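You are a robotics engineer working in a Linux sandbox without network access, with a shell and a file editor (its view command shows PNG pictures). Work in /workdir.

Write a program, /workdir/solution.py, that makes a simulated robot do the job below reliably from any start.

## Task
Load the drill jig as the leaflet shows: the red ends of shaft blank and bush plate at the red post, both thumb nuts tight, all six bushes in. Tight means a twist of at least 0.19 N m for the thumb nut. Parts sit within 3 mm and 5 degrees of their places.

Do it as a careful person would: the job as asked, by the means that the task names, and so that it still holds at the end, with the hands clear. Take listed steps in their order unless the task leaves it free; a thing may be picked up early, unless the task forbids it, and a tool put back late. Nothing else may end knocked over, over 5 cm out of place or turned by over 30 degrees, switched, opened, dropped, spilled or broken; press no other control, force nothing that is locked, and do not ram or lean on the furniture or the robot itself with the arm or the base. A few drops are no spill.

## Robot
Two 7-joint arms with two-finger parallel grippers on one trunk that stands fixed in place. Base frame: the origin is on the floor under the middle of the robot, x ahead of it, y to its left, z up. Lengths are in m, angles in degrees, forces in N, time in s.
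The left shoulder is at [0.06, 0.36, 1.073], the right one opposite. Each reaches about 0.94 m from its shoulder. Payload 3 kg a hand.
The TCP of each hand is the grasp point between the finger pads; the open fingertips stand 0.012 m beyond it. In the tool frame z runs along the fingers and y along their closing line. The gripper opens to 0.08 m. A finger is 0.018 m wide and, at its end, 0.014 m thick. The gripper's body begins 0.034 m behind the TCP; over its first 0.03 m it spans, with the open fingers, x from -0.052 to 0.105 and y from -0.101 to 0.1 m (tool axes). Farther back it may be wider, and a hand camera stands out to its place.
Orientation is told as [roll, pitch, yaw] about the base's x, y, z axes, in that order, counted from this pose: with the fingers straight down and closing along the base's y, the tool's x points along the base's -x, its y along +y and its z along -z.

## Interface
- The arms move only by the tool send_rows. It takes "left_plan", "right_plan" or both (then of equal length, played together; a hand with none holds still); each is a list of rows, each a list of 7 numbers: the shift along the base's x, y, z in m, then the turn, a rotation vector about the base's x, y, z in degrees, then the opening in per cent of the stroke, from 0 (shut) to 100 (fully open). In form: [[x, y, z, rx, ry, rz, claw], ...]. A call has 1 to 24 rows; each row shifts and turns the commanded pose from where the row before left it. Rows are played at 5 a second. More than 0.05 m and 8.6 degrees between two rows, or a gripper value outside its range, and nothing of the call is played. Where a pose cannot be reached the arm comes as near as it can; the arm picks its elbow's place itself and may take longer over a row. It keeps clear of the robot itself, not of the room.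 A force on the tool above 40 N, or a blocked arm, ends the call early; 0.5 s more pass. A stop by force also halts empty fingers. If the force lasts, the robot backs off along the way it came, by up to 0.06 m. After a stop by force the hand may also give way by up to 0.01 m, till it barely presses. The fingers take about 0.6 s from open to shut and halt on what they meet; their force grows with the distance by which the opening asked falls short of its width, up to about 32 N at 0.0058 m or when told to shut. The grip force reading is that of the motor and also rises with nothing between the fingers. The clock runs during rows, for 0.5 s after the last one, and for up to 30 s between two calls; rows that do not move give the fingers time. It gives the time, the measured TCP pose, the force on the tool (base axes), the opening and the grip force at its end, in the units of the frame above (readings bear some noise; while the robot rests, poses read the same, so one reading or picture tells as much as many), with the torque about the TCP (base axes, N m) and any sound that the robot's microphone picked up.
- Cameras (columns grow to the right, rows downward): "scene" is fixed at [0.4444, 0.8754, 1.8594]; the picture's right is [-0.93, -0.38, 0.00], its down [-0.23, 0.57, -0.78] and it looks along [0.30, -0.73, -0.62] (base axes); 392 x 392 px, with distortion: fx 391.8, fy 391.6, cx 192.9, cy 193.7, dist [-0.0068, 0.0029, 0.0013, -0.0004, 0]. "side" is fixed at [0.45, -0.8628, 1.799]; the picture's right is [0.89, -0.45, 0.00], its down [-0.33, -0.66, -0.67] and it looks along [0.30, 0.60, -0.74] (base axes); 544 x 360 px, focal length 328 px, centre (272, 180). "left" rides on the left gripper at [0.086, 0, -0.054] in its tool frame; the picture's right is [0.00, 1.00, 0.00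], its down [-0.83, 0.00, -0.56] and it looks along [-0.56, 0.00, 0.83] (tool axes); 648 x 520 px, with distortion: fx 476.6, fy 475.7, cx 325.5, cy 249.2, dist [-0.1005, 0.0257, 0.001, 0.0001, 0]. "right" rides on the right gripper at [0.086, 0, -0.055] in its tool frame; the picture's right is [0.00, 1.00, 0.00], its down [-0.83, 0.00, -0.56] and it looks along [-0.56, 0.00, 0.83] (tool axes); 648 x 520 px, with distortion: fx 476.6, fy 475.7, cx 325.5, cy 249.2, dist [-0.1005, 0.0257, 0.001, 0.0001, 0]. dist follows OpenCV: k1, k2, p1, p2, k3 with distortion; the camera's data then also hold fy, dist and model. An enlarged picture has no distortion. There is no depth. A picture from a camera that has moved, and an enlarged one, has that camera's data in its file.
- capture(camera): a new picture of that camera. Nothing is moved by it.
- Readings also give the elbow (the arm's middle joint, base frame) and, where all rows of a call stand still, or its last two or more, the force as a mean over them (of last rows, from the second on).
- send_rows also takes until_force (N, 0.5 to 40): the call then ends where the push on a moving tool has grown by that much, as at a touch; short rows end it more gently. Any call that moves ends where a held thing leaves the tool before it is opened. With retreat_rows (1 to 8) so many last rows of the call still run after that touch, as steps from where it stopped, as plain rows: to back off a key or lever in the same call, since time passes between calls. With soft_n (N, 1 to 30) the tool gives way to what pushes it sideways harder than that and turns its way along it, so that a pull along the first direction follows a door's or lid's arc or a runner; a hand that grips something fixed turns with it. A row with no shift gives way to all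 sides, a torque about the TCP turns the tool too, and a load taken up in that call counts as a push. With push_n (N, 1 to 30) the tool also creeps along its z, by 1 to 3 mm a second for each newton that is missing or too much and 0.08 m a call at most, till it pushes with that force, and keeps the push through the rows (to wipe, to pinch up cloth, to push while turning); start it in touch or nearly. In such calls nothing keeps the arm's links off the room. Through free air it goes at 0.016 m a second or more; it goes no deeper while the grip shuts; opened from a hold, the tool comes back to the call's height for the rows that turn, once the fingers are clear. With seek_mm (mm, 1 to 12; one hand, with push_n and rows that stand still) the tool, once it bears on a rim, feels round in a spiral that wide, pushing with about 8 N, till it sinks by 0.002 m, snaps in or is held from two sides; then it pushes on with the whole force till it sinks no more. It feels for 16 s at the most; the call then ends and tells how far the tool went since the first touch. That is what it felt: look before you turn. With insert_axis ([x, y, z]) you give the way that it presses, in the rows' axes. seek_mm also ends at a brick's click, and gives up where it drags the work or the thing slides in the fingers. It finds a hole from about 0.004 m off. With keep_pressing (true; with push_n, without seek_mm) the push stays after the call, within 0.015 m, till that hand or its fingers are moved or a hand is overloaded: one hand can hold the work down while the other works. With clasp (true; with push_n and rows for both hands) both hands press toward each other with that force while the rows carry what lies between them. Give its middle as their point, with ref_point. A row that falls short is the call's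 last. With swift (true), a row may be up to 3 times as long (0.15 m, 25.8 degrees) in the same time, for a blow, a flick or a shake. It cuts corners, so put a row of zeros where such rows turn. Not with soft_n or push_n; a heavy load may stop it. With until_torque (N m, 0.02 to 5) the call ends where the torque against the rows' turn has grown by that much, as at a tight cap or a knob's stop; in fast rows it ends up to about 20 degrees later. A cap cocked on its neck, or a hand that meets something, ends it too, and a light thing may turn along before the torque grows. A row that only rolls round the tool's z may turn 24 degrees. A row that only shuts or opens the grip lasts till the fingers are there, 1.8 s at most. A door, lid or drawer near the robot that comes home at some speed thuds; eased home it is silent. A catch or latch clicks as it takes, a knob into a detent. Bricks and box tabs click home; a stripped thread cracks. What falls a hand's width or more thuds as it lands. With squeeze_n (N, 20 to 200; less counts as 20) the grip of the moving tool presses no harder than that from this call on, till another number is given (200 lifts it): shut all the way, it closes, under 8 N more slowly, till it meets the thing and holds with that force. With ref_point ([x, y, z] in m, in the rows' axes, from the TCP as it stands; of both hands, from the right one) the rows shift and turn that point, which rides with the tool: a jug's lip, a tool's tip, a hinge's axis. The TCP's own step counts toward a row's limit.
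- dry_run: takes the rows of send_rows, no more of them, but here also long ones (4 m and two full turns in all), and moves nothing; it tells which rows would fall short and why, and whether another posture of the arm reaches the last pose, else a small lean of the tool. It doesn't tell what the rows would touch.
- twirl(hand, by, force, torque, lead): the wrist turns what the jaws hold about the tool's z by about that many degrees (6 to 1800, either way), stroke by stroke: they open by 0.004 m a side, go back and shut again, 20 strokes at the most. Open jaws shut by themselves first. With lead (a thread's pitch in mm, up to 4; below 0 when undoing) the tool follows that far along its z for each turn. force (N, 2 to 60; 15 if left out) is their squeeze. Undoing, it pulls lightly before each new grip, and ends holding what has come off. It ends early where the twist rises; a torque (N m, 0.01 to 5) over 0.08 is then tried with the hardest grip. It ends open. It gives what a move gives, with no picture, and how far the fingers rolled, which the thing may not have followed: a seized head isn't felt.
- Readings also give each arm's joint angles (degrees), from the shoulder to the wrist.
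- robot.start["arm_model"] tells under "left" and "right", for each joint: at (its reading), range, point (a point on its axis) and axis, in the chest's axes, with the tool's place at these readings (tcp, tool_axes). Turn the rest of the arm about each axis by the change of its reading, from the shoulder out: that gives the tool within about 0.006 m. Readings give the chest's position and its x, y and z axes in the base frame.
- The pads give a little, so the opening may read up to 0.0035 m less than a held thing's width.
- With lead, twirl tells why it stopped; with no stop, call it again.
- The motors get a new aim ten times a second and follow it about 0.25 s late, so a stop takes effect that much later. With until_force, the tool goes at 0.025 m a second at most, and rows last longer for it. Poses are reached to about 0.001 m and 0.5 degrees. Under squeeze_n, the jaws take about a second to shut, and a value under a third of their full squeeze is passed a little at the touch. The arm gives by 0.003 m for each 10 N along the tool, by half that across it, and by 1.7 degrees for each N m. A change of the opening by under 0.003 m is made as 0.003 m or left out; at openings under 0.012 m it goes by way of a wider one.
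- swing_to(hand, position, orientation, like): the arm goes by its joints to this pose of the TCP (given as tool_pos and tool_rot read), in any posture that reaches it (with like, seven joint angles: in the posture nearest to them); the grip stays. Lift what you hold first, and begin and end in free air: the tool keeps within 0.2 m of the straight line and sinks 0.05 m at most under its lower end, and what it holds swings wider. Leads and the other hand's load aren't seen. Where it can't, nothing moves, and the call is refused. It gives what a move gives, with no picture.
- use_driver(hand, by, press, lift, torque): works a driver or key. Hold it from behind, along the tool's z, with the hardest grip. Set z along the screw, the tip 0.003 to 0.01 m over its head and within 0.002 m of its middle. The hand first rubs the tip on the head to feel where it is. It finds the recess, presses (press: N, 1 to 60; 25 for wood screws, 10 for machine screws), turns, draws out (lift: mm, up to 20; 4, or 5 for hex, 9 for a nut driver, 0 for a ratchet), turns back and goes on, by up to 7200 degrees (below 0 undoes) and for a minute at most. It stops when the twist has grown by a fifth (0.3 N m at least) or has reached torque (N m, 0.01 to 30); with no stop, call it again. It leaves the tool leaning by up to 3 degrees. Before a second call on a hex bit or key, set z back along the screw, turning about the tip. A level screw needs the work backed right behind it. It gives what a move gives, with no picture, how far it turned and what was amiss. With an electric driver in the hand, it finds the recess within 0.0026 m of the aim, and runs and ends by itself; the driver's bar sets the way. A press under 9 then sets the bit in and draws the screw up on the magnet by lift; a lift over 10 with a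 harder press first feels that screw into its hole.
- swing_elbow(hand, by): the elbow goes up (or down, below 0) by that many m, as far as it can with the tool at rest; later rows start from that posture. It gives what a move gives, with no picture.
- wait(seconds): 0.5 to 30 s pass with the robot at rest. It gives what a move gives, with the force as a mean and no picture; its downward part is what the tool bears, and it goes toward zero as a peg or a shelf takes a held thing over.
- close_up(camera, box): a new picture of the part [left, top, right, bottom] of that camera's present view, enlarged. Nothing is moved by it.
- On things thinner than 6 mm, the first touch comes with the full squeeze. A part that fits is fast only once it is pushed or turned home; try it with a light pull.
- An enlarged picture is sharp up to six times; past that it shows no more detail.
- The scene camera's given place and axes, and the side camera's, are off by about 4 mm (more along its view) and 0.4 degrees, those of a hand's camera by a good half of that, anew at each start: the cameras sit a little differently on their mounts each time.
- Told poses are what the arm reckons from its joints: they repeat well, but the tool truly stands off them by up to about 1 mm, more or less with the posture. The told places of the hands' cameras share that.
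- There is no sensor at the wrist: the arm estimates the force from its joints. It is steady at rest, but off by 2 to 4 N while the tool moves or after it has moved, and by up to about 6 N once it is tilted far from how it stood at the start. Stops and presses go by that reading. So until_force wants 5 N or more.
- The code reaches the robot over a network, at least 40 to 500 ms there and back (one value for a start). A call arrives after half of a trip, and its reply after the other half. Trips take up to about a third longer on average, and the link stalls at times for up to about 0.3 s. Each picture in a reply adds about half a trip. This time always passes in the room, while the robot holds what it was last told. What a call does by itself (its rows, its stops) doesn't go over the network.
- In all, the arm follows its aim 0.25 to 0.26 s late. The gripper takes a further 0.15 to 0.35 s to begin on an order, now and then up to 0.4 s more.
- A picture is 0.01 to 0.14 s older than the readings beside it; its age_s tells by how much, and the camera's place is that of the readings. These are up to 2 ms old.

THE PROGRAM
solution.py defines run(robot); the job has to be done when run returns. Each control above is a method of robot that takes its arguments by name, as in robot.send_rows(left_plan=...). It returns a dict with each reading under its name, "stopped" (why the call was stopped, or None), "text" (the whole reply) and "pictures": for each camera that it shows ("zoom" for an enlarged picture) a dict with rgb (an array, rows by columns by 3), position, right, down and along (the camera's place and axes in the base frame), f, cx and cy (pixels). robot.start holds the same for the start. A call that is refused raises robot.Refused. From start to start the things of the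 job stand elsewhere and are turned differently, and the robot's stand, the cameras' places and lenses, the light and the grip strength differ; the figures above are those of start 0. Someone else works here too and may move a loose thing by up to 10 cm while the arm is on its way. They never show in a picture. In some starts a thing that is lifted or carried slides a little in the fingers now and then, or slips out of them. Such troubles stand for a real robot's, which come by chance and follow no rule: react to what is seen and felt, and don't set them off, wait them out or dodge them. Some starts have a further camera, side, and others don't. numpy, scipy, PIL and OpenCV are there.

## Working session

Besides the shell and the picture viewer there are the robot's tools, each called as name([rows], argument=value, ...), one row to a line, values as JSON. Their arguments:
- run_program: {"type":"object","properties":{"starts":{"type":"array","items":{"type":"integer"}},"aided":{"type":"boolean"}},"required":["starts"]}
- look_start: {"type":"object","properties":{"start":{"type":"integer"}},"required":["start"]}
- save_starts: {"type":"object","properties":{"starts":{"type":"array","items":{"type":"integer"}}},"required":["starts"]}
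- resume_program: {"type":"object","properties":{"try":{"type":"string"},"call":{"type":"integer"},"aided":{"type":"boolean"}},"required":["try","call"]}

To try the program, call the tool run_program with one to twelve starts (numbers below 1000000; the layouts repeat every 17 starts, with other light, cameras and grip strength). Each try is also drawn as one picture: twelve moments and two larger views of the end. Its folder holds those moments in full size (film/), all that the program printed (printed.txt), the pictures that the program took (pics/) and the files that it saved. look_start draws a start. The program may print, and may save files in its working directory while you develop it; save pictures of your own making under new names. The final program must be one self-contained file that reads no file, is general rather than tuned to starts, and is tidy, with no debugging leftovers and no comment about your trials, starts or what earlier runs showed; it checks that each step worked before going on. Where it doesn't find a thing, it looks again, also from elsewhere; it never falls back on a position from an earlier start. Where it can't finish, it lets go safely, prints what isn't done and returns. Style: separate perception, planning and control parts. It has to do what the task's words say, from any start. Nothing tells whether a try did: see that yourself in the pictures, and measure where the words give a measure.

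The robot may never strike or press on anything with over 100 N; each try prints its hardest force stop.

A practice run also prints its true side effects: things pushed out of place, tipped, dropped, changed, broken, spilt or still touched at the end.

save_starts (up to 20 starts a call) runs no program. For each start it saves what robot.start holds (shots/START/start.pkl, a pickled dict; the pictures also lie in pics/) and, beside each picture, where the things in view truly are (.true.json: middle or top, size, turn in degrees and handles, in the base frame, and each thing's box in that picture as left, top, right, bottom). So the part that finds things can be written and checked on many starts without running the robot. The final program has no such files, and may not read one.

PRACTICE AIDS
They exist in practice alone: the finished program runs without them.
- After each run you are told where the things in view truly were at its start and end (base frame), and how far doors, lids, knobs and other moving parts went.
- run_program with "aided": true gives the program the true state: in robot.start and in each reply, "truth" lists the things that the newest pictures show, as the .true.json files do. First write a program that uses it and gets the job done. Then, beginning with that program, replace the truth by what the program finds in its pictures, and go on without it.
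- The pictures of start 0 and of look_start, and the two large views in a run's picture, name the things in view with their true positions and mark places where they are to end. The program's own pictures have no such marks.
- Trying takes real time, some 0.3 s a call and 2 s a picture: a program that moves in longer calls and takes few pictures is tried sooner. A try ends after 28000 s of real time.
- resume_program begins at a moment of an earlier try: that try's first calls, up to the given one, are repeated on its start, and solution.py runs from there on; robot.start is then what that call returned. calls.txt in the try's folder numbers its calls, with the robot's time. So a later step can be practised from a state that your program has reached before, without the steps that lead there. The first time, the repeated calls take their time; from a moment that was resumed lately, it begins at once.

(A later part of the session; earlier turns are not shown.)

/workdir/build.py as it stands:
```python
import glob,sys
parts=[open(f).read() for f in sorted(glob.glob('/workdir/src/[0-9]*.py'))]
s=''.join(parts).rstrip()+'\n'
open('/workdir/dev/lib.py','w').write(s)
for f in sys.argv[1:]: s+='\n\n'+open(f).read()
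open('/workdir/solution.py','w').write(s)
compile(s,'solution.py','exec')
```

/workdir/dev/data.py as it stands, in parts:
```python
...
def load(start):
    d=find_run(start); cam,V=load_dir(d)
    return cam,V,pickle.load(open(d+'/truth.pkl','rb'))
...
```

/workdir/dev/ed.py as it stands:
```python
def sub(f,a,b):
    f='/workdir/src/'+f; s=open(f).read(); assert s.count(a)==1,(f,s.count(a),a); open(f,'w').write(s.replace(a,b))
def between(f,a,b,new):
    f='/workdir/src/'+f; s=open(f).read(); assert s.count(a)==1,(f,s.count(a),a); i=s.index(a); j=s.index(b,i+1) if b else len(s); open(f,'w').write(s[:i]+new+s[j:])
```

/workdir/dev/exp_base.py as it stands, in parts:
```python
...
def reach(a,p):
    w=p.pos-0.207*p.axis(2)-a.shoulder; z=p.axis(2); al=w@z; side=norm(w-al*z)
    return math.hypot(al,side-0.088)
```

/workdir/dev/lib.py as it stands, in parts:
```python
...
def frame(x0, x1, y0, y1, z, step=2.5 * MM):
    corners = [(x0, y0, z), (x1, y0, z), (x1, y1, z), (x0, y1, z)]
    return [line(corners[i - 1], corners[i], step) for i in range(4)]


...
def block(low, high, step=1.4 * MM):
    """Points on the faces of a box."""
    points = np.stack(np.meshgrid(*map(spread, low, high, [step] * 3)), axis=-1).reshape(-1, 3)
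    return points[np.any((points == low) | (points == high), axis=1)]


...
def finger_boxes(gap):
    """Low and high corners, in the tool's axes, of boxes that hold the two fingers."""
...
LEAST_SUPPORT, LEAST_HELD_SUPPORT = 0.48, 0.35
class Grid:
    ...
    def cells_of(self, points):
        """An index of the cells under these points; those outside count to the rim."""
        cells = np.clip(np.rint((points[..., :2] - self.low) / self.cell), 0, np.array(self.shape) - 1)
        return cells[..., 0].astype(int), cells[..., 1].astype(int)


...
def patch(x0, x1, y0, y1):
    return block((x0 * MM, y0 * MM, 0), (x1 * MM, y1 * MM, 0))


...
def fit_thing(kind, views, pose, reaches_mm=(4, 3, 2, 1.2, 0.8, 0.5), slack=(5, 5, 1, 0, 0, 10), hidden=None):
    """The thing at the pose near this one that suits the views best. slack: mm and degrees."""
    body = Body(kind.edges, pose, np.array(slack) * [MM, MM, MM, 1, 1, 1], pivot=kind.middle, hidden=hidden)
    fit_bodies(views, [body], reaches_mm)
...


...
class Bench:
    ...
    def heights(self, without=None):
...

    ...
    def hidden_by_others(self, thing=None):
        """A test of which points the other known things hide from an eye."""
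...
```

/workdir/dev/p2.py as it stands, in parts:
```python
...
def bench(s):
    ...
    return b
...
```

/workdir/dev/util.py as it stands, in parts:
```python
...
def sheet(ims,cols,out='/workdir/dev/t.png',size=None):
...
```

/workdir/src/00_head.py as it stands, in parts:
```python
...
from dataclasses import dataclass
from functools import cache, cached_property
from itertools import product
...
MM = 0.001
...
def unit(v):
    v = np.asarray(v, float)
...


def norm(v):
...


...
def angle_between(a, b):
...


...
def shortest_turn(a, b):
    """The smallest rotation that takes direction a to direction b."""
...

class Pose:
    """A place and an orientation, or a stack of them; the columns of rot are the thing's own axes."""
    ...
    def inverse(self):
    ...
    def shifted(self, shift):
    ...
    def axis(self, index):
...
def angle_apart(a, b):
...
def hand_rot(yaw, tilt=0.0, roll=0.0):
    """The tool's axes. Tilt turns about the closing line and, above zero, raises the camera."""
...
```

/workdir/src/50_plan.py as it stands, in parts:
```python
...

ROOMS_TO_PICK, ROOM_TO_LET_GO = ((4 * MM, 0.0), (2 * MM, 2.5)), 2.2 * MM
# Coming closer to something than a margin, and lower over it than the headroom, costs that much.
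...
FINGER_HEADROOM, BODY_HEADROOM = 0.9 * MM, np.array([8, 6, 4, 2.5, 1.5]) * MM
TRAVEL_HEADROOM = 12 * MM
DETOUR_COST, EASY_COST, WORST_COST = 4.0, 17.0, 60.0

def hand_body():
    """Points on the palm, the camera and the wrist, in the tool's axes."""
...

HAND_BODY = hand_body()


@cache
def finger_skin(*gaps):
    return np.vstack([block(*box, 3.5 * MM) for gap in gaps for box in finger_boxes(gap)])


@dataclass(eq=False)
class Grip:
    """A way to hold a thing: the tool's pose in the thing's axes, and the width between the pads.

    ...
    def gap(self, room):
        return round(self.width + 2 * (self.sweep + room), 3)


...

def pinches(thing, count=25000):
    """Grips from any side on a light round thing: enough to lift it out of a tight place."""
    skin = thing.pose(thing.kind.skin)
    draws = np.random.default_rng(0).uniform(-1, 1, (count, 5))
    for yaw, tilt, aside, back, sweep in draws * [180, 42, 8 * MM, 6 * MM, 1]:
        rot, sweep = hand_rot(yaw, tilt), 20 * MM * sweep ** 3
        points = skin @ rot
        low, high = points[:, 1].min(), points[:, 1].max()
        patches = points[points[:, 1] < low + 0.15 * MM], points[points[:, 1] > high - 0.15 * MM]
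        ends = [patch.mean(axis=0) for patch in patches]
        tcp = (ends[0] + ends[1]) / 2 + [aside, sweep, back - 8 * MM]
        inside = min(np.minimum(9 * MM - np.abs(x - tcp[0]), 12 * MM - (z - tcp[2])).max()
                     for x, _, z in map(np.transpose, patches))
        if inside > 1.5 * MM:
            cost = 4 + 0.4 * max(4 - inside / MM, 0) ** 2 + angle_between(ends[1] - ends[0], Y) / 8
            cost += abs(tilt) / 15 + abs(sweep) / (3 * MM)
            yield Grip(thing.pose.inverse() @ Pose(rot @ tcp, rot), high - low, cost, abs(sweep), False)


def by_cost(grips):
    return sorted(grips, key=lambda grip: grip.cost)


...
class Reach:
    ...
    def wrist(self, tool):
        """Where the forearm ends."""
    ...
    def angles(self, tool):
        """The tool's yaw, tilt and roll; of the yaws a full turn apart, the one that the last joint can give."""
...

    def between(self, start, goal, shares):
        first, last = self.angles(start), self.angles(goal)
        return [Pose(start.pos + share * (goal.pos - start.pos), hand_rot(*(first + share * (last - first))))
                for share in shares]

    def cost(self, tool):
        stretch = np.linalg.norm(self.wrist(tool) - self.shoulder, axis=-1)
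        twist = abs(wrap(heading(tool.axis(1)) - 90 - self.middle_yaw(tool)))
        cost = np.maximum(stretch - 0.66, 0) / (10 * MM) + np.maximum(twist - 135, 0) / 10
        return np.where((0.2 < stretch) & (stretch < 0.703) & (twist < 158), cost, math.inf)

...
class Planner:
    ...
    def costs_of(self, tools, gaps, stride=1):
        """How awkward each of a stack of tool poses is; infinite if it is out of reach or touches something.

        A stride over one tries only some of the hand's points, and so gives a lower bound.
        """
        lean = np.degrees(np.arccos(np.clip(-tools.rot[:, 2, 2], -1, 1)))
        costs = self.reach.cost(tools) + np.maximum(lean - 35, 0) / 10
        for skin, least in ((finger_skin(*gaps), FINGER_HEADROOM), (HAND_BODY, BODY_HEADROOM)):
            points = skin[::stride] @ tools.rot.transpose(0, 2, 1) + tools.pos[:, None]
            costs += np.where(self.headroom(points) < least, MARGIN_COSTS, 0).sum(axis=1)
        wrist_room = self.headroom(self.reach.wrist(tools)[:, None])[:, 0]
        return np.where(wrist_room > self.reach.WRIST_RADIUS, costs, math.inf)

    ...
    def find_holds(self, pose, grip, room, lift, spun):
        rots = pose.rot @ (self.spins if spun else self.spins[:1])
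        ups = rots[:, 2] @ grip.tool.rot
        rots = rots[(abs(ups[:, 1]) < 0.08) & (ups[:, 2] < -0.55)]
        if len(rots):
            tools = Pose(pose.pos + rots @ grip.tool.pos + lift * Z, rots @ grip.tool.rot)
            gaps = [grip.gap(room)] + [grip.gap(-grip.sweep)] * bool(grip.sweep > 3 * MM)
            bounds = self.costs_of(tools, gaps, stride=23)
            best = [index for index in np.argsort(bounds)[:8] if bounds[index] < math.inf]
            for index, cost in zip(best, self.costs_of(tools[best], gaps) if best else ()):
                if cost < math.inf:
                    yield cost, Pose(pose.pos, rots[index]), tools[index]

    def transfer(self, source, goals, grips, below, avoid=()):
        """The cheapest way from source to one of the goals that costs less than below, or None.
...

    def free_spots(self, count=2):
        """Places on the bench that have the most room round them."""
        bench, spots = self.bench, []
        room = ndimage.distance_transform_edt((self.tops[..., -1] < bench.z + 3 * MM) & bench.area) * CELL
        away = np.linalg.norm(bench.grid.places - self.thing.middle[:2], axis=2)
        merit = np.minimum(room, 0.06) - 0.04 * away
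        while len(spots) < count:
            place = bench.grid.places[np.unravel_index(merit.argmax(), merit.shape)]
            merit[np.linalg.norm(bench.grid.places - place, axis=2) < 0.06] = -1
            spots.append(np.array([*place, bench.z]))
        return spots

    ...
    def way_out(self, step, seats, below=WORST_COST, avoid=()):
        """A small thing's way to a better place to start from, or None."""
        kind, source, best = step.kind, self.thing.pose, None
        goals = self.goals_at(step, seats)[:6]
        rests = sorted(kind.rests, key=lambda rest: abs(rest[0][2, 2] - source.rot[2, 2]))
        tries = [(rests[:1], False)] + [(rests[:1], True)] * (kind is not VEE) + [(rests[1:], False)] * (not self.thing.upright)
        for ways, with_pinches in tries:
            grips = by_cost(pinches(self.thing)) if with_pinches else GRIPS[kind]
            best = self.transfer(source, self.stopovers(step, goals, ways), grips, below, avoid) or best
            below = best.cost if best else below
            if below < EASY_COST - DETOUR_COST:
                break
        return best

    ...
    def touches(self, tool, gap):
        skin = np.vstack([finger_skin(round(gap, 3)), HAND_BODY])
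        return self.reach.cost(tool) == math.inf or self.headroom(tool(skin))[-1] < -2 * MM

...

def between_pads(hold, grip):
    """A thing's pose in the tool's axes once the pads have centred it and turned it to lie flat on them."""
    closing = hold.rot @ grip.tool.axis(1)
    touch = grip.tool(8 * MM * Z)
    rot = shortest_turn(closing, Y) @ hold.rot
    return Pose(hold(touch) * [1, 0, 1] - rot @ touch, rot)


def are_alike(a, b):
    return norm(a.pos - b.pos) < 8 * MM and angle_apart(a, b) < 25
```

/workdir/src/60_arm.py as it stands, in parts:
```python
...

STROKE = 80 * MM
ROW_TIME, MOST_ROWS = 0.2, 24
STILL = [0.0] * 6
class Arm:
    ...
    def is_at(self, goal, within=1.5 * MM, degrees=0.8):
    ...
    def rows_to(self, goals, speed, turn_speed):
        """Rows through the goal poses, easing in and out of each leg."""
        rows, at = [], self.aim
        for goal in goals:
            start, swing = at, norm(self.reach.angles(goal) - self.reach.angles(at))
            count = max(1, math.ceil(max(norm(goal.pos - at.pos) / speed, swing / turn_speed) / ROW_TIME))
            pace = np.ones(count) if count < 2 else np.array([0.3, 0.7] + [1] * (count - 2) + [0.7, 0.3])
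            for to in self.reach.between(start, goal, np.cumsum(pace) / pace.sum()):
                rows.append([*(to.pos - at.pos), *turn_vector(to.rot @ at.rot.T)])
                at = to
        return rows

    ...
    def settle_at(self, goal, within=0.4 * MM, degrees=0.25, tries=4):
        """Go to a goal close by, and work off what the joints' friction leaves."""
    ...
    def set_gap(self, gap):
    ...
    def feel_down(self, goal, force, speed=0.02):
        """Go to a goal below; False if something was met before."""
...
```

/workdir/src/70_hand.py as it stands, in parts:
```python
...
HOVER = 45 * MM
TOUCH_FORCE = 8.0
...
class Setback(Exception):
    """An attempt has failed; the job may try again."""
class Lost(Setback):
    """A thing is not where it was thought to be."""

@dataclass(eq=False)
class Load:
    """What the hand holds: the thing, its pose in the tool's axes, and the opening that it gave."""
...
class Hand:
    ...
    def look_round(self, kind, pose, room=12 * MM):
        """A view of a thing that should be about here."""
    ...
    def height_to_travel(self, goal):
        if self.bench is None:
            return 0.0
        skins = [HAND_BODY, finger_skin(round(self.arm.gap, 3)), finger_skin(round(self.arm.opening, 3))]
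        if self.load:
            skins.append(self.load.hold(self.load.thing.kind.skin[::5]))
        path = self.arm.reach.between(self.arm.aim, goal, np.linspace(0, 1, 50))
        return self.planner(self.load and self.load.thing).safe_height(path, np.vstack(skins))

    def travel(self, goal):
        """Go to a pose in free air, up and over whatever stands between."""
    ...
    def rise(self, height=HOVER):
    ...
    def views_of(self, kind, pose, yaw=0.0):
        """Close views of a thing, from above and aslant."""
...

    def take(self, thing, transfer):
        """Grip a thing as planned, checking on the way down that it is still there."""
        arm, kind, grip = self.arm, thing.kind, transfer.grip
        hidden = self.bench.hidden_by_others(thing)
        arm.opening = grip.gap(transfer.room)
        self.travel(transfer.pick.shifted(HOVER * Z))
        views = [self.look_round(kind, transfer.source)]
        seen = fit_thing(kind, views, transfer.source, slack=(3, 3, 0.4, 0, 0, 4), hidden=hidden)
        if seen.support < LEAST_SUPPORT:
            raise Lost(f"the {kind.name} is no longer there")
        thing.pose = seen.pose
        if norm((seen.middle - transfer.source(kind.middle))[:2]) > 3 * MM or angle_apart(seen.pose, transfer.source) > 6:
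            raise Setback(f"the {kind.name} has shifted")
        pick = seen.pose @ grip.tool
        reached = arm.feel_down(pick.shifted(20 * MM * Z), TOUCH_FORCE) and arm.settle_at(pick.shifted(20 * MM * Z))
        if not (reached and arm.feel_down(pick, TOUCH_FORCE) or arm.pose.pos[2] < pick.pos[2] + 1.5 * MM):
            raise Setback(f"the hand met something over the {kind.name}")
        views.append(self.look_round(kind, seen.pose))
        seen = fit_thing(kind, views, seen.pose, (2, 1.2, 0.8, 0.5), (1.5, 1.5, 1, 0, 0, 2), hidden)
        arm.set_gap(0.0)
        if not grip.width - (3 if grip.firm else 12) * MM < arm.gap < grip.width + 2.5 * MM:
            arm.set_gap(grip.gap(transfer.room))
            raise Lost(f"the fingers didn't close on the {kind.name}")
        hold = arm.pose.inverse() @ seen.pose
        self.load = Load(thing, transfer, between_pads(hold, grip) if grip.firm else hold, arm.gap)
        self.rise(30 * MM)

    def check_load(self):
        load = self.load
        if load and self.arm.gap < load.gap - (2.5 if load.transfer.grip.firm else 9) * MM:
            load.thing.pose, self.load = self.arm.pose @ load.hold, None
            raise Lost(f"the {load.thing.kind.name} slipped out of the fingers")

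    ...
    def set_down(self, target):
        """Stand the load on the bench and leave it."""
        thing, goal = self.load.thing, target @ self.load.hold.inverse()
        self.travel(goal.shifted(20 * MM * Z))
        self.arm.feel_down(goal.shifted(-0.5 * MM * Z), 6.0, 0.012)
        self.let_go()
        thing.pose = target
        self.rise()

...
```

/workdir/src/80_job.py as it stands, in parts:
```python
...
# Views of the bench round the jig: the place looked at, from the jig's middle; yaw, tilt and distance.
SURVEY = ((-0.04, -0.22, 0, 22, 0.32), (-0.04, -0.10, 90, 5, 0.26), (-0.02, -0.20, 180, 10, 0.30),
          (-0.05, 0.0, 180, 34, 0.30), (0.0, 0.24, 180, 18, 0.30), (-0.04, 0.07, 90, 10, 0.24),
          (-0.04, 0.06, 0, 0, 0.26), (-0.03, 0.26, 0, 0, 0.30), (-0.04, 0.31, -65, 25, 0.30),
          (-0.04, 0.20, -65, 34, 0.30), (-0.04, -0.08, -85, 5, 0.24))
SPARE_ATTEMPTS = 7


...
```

View /workdir/dev/t.png

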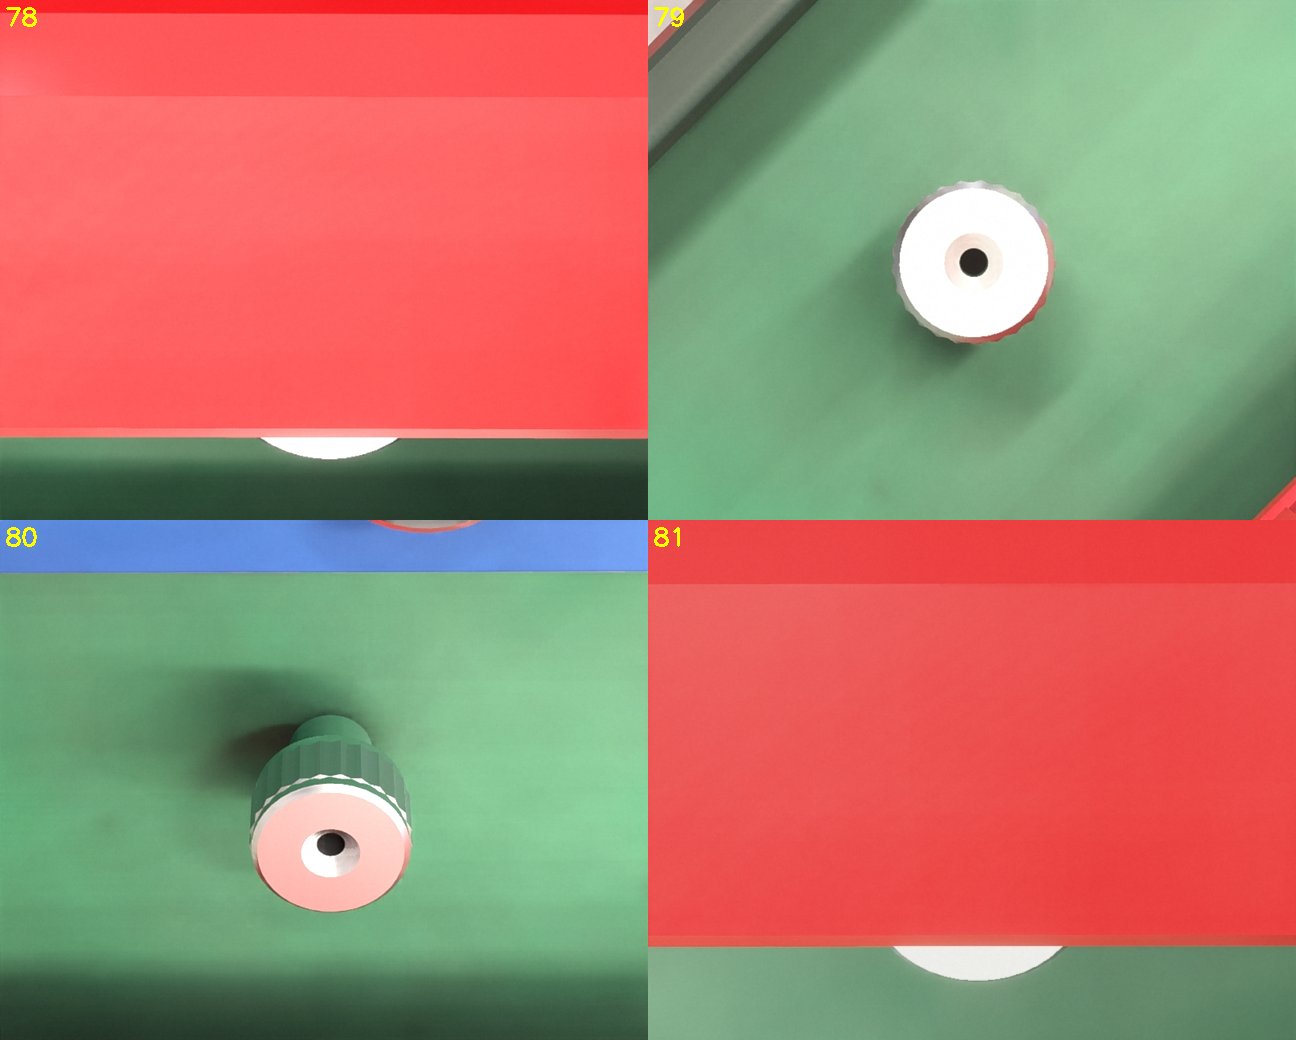

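```bash
cd /workdir/dev && python3 - <<'E'
from ed import *
sub('00_head.py','from functools import cache, cached_property','from functools import cached_property')
between('50_plan.py','HAND_BODY = hand_body()','@dataclass(eq=False)\nclass Grip','''HAND_BODY = hand_body()
FINGERS = np.vstack([block(*box, 3.5 * MM) for box in finger_boxes(0.0)])
FINGER_SHIFTS = np.vstack([block(*box, 3.5 * MM) for box in finger_boxes(1.0)]) - FINGERS


def finger_skin(gap, stride=1):
    """Points on the fingers at an opening, or at each of an array of openings."""
    return FINGERS[::stride] + np.multiply.outer(gap, FINGER_SHIFTS[::stride])


''')
sub('50_plan.py','''FINGERS = np.vstack([block(*box, 3.5 * MM) for box in finger_boxes(0.0)])
FINGER_SHIFTS = np.vstack([block(*box, 3.5 * MM) for box in finger_boxes(1.0)]) - FINGERS
''','''FINGERS = np.vstack([block(*box, 3.5 * MM) for box in finger_boxes(2 * MM)])
FINGER_SHIFTS = np.sign(FINGERS) * Y / 2
''')
sub('50_plan.py','np.multiply.outer(gap, FINGER_SHIFTS[::stride])','np.multiply.outer(gap - 2 * MM, FINGER_SHIFTS[::stride])')
sub('50_plan.py','''        return round(self.width + 2 * (self.sweep + room), 3)
''','''        return np.minimum(self.width + 2 * (self.sweep + room), STROKE)

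    def gaps(self, room):
        """The openings that the fingers go through as they close."""
        return np.linspace(self.gap(room), self.width, 3 if np.max(self.sweep) > 3 * MM else 1)
''')
sub('50_plan.py','ROOMS_TO_PICK, ROOM','STROKE = 80 * MM\nROOMS_TO_PICK, ROOM')
sub('60_arm.py','STROKE = 80 * MM\n','')
between('50_plan.py','def pinches(thing','def by_cost','''def pinches(thing, rot, draws, count=100):
    """A stack of grips, with the tool turned like this, on a light round thing; the tools are in the base frame."""
    points = thing.pose(thing.kind.skin) @ rot
    low, high = points[:, 1].min(), points[:, 1].max()
    patches = points[points[:, 1] < low + 0.15 * MM], points[points[:, 1] > high - 0.15 * MM]
    ends = [patch.mean(axis=0) for patch in patches]
    aside, back, sweep = draws.uniform(-1, 1, (3, count))
    sweep = sweep * abs(sweep) * (STROKE - (high - low) - 4 * MM) / 2
    tcps = (ends[0] + ends[1]) / 2 + np.stack([8 * MM * aside, sweep, 6 * MM * back - 8 * MM], axis=1)
    on_pads = [np.minimum(9 * MM - abs(patch[:, :1] - tcps[:, 0]), 12 * MM - (patch[:, 2:] - tcps[:, 2])) for patch in patches]
    inside = np.minimum(*(on_pad.max(axis=0) for on_pad in on_pads)) / MM
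    cost = 4 + angle_between(ends[1] - ends[0], Y) / 8 + angle_between(rot[:, 2], -Z) / 15 + abs(sweep) / (4 * MM)
    cost += np.where(inside > 1.5, 0.4 * np.maximum(4 - inside, 0) ** 2, math.inf)
    return Grip(Pose(tcps @ rot.T, [rot] * count), np.full(count, high - low), cost, abs(sweep), False)


''')
sub('50_plan.py','''        for skin, least in ((finger_skin(*gaps), FINGER_HEADROOM), (HAND_BODY, BODY_HEADROOM)):
            points = skin[::stride] @ tools''','''        fingers = np.concatenate([finger_skin(gap, stride) for gap in gaps], axis=-2)
        for skin, least in ((fingers, FINGER_HEADROOM), (HAND_BODY[::stride], BODY_HEADROOM)):
            points = skin @ tools''')
sub('50_plan.py','''            gaps = [grip.gap(room)] + [grip.gap(-grip.sweep)] * bool(grip.sweep > 3 * MM)
            bounds = self.costs_of(tools, gaps, stride=23)
''','''            bounds = self.costs_of(tools, grip.gaps(room), ROUGH_STRIDE)
''')
sub('50_plan.py','self.costs_of(tools[best], gaps) if best','self.costs_of(tools[best], grip.gaps(room)) if best')
sub('50_plan.py','TRAVEL_HEADROOM = 12 * MM','TRAVEL_HEADROOM, ROUGH_STRIDE = 12 * MM, 23')
sub('50_plan.py','grips = by_cost(pinches(self.thing)) if with_pinches','grips = self.roomy_pinches() if with_pinches')
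sub('50_plan.py','''    def free_spots(self''','''    def roomy_pinches(self, count=3000):
        """Of a great many pinches drawn at random, those that seem to have the most room."""
        draws, found = np.random.default_rng(0), []
        for yaw, tilt in draws.uniform(-1, 1, (count, 2)) * [180, 42]:
            stack = pinches(self.thing, hand_rot(yaw, tilt), draws)
            bounds = stack.cost + self.costs_of(stack.tool, stack.gaps(ROOMS_TO_PICK[-1][0]), ROUGH_STRIDE)
            found += [(bounds[index], stack, index) for index in np.argsort(bounds)[:8] if bounds[index] < WORST_COST]
        to_thing = self.thing.pose.inverse()
        return by_cost(Grip(to_thing @ stack.tool[i], stack.width[i], stack.cost[i], stack.sweep[i], False)
                       for _, stack, i in sorted(found, key=lambda pinch: pinch[0])[:count])

    def free_spots(self''')
sub('50_plan.py','finger_skin(round(gap, 3))','finger_skin(gap)')
sub('70_hand.py','finger_skin(round(self.arm.gap, 3)), finger_skin(round(self.arm.opening, 3))','finger_skin(self.arm.gap), finger_skin(self.arm.opening)')
between('50_plan.py','    def between(self, start','    def cost(self, tool)','''    def stretch(self, tool):
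        return np.linalg.norm(self.wrist(tool) - self.shoulder, axis=-1)

    def between(self, start, goal, shares):
        """Poses on the way from start to goal; it is straight unless that leads out of reach."""
        first, last = self.angles(start), self.angles(goal)
        most = max(0.68, self.stretch(start), self.stretch(goal))
        poses = [Pose(start.pos + share * (goal.pos - start.pos), hand_rot(*(first + share * (last - first))))
                 for share in shares]
        return [pose.shifted(max(self.stretch(pose) - most, 0) * unit(self.shoulder - self.wrist(pose)) * [1, 1, 0])
                for pose in poses]

''')
sub('50_plan.py','''        stretch = np.linalg.norm(self.wrist(tool) - self.shoulder, axis=-1)
        twist = abs''','''        stretch = self.stretch(tool)
        twist = abs''')
sub('60_arm.py','''            start, swing = at, norm(self.reach.angles(goal) - self.reach.angles(at))
            count = max(1, math.ceil(max(norm(goal.pos - at.pos) / speed, swing / turn_speed) / ROW_TIME))
''','''            start, swing = at, norm(self.reach.angles(goal) - self.reach.angles(at))
            places = [pose.pos for pose in self.reach.between(start, goal, np.linspace(0, 1, 21))]
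            length = 20 * np.linalg.norm(np.diff(places, axis=0), axis=1).max()
            count = max(1, math.ceil(max(length / speed, swing / turn_speed) / ROW_TIME))
''')
between('70_hand.py','    def take(self','    def check_load','''    def find_again(self, thing, transfer):
        """Hover over a thing and measure it from there. Gives its pose and the views of it."""
        kind, hover, hidden = thing.kind, transfer.pick.shifted(HOVER * Z), self.bench.hidden_by_others(thing)
        self.travel(hover)
        for look in (lambda: [self.look_round(kind, transfer.source)], lambda: self.views_of(kind, transfer.source)):
            views = look()
            seen = fit_thing(kind, views, transfer.source, slack=(3, 3, 0.4, 0, 0, 4), hidden=hidden)
            if seen.support > LEAST_SUPPORT:
                break
        else:
            raise Lost(f"the {kind.name} is no longer there")
        thing.pose = seen.pose
        if norm((seen.middle - transfer.source(kind.middle))[:2]) > 3 * MM or angle_apart(seen.pose, transfer.source) > 6:
            raise Setback(f"the {kind.name} has shifted")
        if not self.arm.is_at(hover):
            self.travel(hover)
        return views

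    def take(self, thing, transfer):
        """Grip a thing as planned, and lift it."""
        arm, kind, grip = self.arm, thing.kind, transfer.grip
        arm.opening = grip.gap(transfer.room)
        views = self.find_again(thing, transfer)
        pick = thing.pose @ grip.tool
        near = pick.shifted(20 * MM * Z)
        if arm.feel_down(near, TOUCH_FORCE) and arm.settle_at(near):
            arm.feel_down(pick, TOUCH_FORCE)
        if arm.pose.pos[2] > pick.pos[2] + 1.5 * MM:
            raise Setback(f"the hand met something over the {kind.name}")
        views.append(self.look_round(kind, thing.pose))
        seen = fit_thing(kind, views, thing.pose, (2, 1.2, 0.8, 0.5), (1.5, 1.5, 1, 0, 0, 2), self.bench.hidden_by_others(thing))
        arm.set_gap(0.0)
        if not grip.width - (3 if grip.firm else 12) * MM < arm.gap < grip.width + 2.5 * MM:
            arm.set_gap(grip.gap(transfer.room))
            raise Lost(f"the fingers didn't close on the {kind.name}")
        self.load = Load(thing, transfer, between_pads(arm.pose.inverse() @ seen.pose, grip, kind), arm.gap)
        self.rise(30 * MM)

''')
between('50_plan.py','def between_pads(','def are_alike','''def between_pads(hold, grip, kind):
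    """A thing's pose in the tool's axes once the pads have centred it and turned it to lie flat on them."""
    if not grip.firm:
        return hold.shifted(-hold(kind.middle) * Y)
    touch = grip.tool(8 * MM * Z)
    rot = shortest_turn(hold.rot @ grip.tool.axis(1), Y) @ hold.rot
    return Pose(hold(touch) * [1, 0, 1] - rot @ touch, rot)


''')
sub('70_hand.py','''        thing, goal = self.load.thing, target @ self.load.hold.inverse()
''','''        thing, goal = self.load.thing, target @ self.load.hold.inverse()
''')
E
cd .. && python3 build.py && cd dev && (python3 p2.py 13 0 1 3 4 5 8 > a.txt & python3 p2.py 13 12 13 14 15 16 > b.txt; wait) ; cat a.txt b.txt
```

```text
0  drill bush  at [ 75. 127.] up 1.0 c12.0 g5.5 sw1 seat None room4 sh0 pick [  6. -14.] place [  6. -14.] 13s
0  drill bush  at [-92. 126.] up 1.0 c0.5 g0.2 sw0 seat 72 room4 sh0 pick [0. 0.] place [-10.   0.] 0s
1 EARLY drill bush  at [-32. 174.] up 0.4 c15.9 g6.6 sw0 seat None room4 sh0 pick [93.  1.] place [-41.   1.] 57s
3 EARLY drill bush  at [ 30. 175.] up 0.0 c38.8 g7.2 sw0 seat None room4 sh0 pick [-157.   13.] place [-1. 13.] 66s
3  vee block   at [61. 12.] up 1.0 c21.9 g10.7 sw0 seat 54 room2 sh0 pick [ 64. -15.] place [  0. -15.] 1s
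3  drill bush  at [  30. -214.] up 0.0 c13.6 g5.5 sw0 seat -75 room4 sh4 pick [-120.   38.] place [ 20. -52.] 1s
3  drill bush  at [ 24. 246.] up 0.0 c20.0 g6.1 sw0 seat None room4 sh0 pick [12.  1.] place [136.   1.] 31s
3  drill bush  at [-94. 128.] up 0.0 c12.6 g5.5 sw0 seat -21 room4 sh4 pick [120.  38.] place [ 10. -52.] 1s
4 EARLY drill bush  at [-49. 168.] up 0.4 c15.2 g6.2 sw0 seat None room4 sh0 pick [104.   5.] place [109.   5.] 65s
4  vee block   at [  74. -137.] up 1.0 c22.5 g7.4 sw0 seat 54 room2 sh0 pick [38. -5.] place [-0. -5.] 1s
4  drill bush  at [-80. 274.] up 0.0 c12.5 g3.9 sw0 seat None room4 sh0 pick [91. 21.] place [150.   0.] 29s
4  drill bush  at [-92. 128.] up 0.4 c7.5 g3.1 sw0 seat -75 room4 sh4 pick [-30. -31.] place [-40.  38.] 2s
5  drill bush  at [ 47. 321.] up 1.0 c11.9 g4.5 sw0 seat None room4 sh0 pick [167.   2.] place [107.   2.] 14s
5  drill bush  at [-22. 310.] up 1.0 c1.2 g0.2 sw0 seat -48 room4 sh0 pick [110.   0.] place [90.  0.] 0s
8  drill bush  at [-25. 169.] up 1.0 c5.6 g4.2 sw0 seat None room4 sh0 pick [141.   1.] place [141.   1.] 12s
8  drill bush  at [-94. 128.] up 1.0 c0.5 g0.2 sw0 seat -21 room4 sh0 pick [0. 0.] place [0. 0.] 0s
8  drill bush  at [ 10. 172.] up 1.0 c15.3 g6.0 sw0 seat 33 room2 sh4 pick [-50. -21.] place [-50. -21.] 2s
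12  drill bush  at [  8. 233.] up 1.0 c4.8 g4.1 sw0 seat None room4 sh0 pick [-36.  -0.] place [-36.  -0.] 13s
12  drill bush  at [-94. 128.] up 1.0 c0.8 g0.2 sw0 seat -21 room4 sh0 pick [130.   0.] place [100.   0.] 0s
13 EARLY drill bush  at [ 18. 203.] up 0.4 c11.2 g5.9 sw0 seat None room4 sh0 pick [19.  0.] place [-72.   0.] 50s
13  drill bush  at [ 38. 340.] up 1.0 c36.6 g7.0 sw0 seat 33 room4 sh0 pick [-130.   52.] place [-60.  52.] 15s
14 EARLY drill bush  at [-89. 165.] up 0.0 c12.2 g5.1 sw0 seat None room4 sh0 pick [93.  0.] place [90. 21.] 62s
14  drill bush  at [  0. 175.] up 0.0 c30.2 g12.1 sw23 seat None room4 sh0 pick [90. 14.] place [180.  14.] 32s
14  drill bush  at [-94. 128.] up 0.0 c11.8 g5.5 sw0 seat -75 room4 sh4 pick [180.  38.] place [ 50. -52.] 1s
15  drill bush  at [ 39. 333.] up 1.0 c15.9 g13.4 sw29 seat None room4 sh0 pick [ 74. -25.] place [ 94. -25.] 18s
15  drill bush  at [-24. 310.] up 1.0 c0.5 g0.2 sw0 seat 72 room4 sh0 pick [50.  0.] place [60.  0.] 0s
16  drill bush  at [ 33. 321.] up 1.0 c11.5 g3.9 sw0 seat None room4 sh0 pick [-140.   38.] place [180.  38.] 3s
16  drill bush  at [-96. 128.] up 1.0 c0.2 g0.2 sw0 seat -75 room4 sh0 pick [-40.   0.] place [-40.   0.] 0s
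```

```bash
cd /workdir/dev && cat > hm.py <<'E'
from p2 import *
def hmap(b,c,half=0.13,sc=5):
    H=b.heights(); lo=b.grid.cells_of(np.array(c)-half); hi=b.grid.cells_of(np.array(c)+half)
    h=H[lo[0]:hi[0],lo[1]:hi[1]][::-1,::-1]
    im=cv2.applyColorMap(np.clip(h/0.08*255,0,255).astype(np.uint8),cv2.COLORMAP_TURBO)[:,:,::-1]
    im=cv2.resize(im,(int(half*1000*sc),)*2,interpolation=cv2.INTER_NEAREST).copy()
    for k in range(0,im.shape[0],int(10*sc)): im[k,::4]=255; im[::4,k]=255
    return im
if __name__=='__main__':
    ims=[]
    for a in sys.argv[1:]:
        s,x,y=map(int,a.split(',')); b=bench(s+17); ims.append(hmap(b,b.jig.pose.pos[:2]+[x*MM,y*MM],0.12))
    sheet(ims,2)
E
python3 hm.py 3,30,175 13,38,340
```

```text
(no output)
```

View /workdir/dev/t.png

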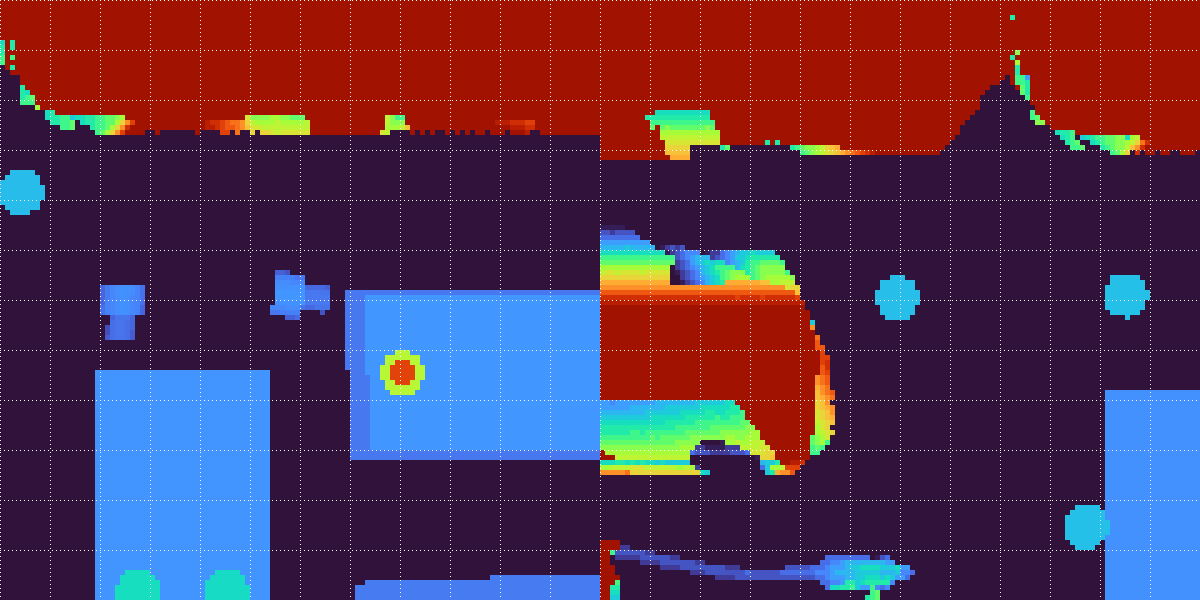

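```bash
cd /workdir/dev && python3 - <<'E'
from ed import *
sub('50_plan.py','4.0, 17.0, 60.0','4.0, 17.0, 85.0')
between('80_job.py','SURVEY = (','SPARE_ATT','''SURVEY = ((-0.04, -0.22, 0, 22, 0.32), (-0.04, -0.10, 90, 5, 0.26), (-0.02, -0.20, 180, 10, 0.30),
          (-0.05, 0.0, 180, 34, 0.30), (0.0, 0.10, 180, 10, 0.28), (0.0, 0.24, 180, 12, 0.28),
          (-0.04, 0.07, 90, 10, 0.24), (-0.04, 0.06, 0, 0, 0.26), (-0.03, 0.26, 0, 0, 0.30),
          (-0.04, 0.31, -65, 20, 0.30), (0.0, 0.30, -90, 12, 0.26), (-0.04, 0.20, -65, 34, 0.30),
          (-0.04, -0.08, -85, 5, 0.24))
''')
E
cd .. && python3 build.py dev/dbg.py
```

```text
(no output)
```

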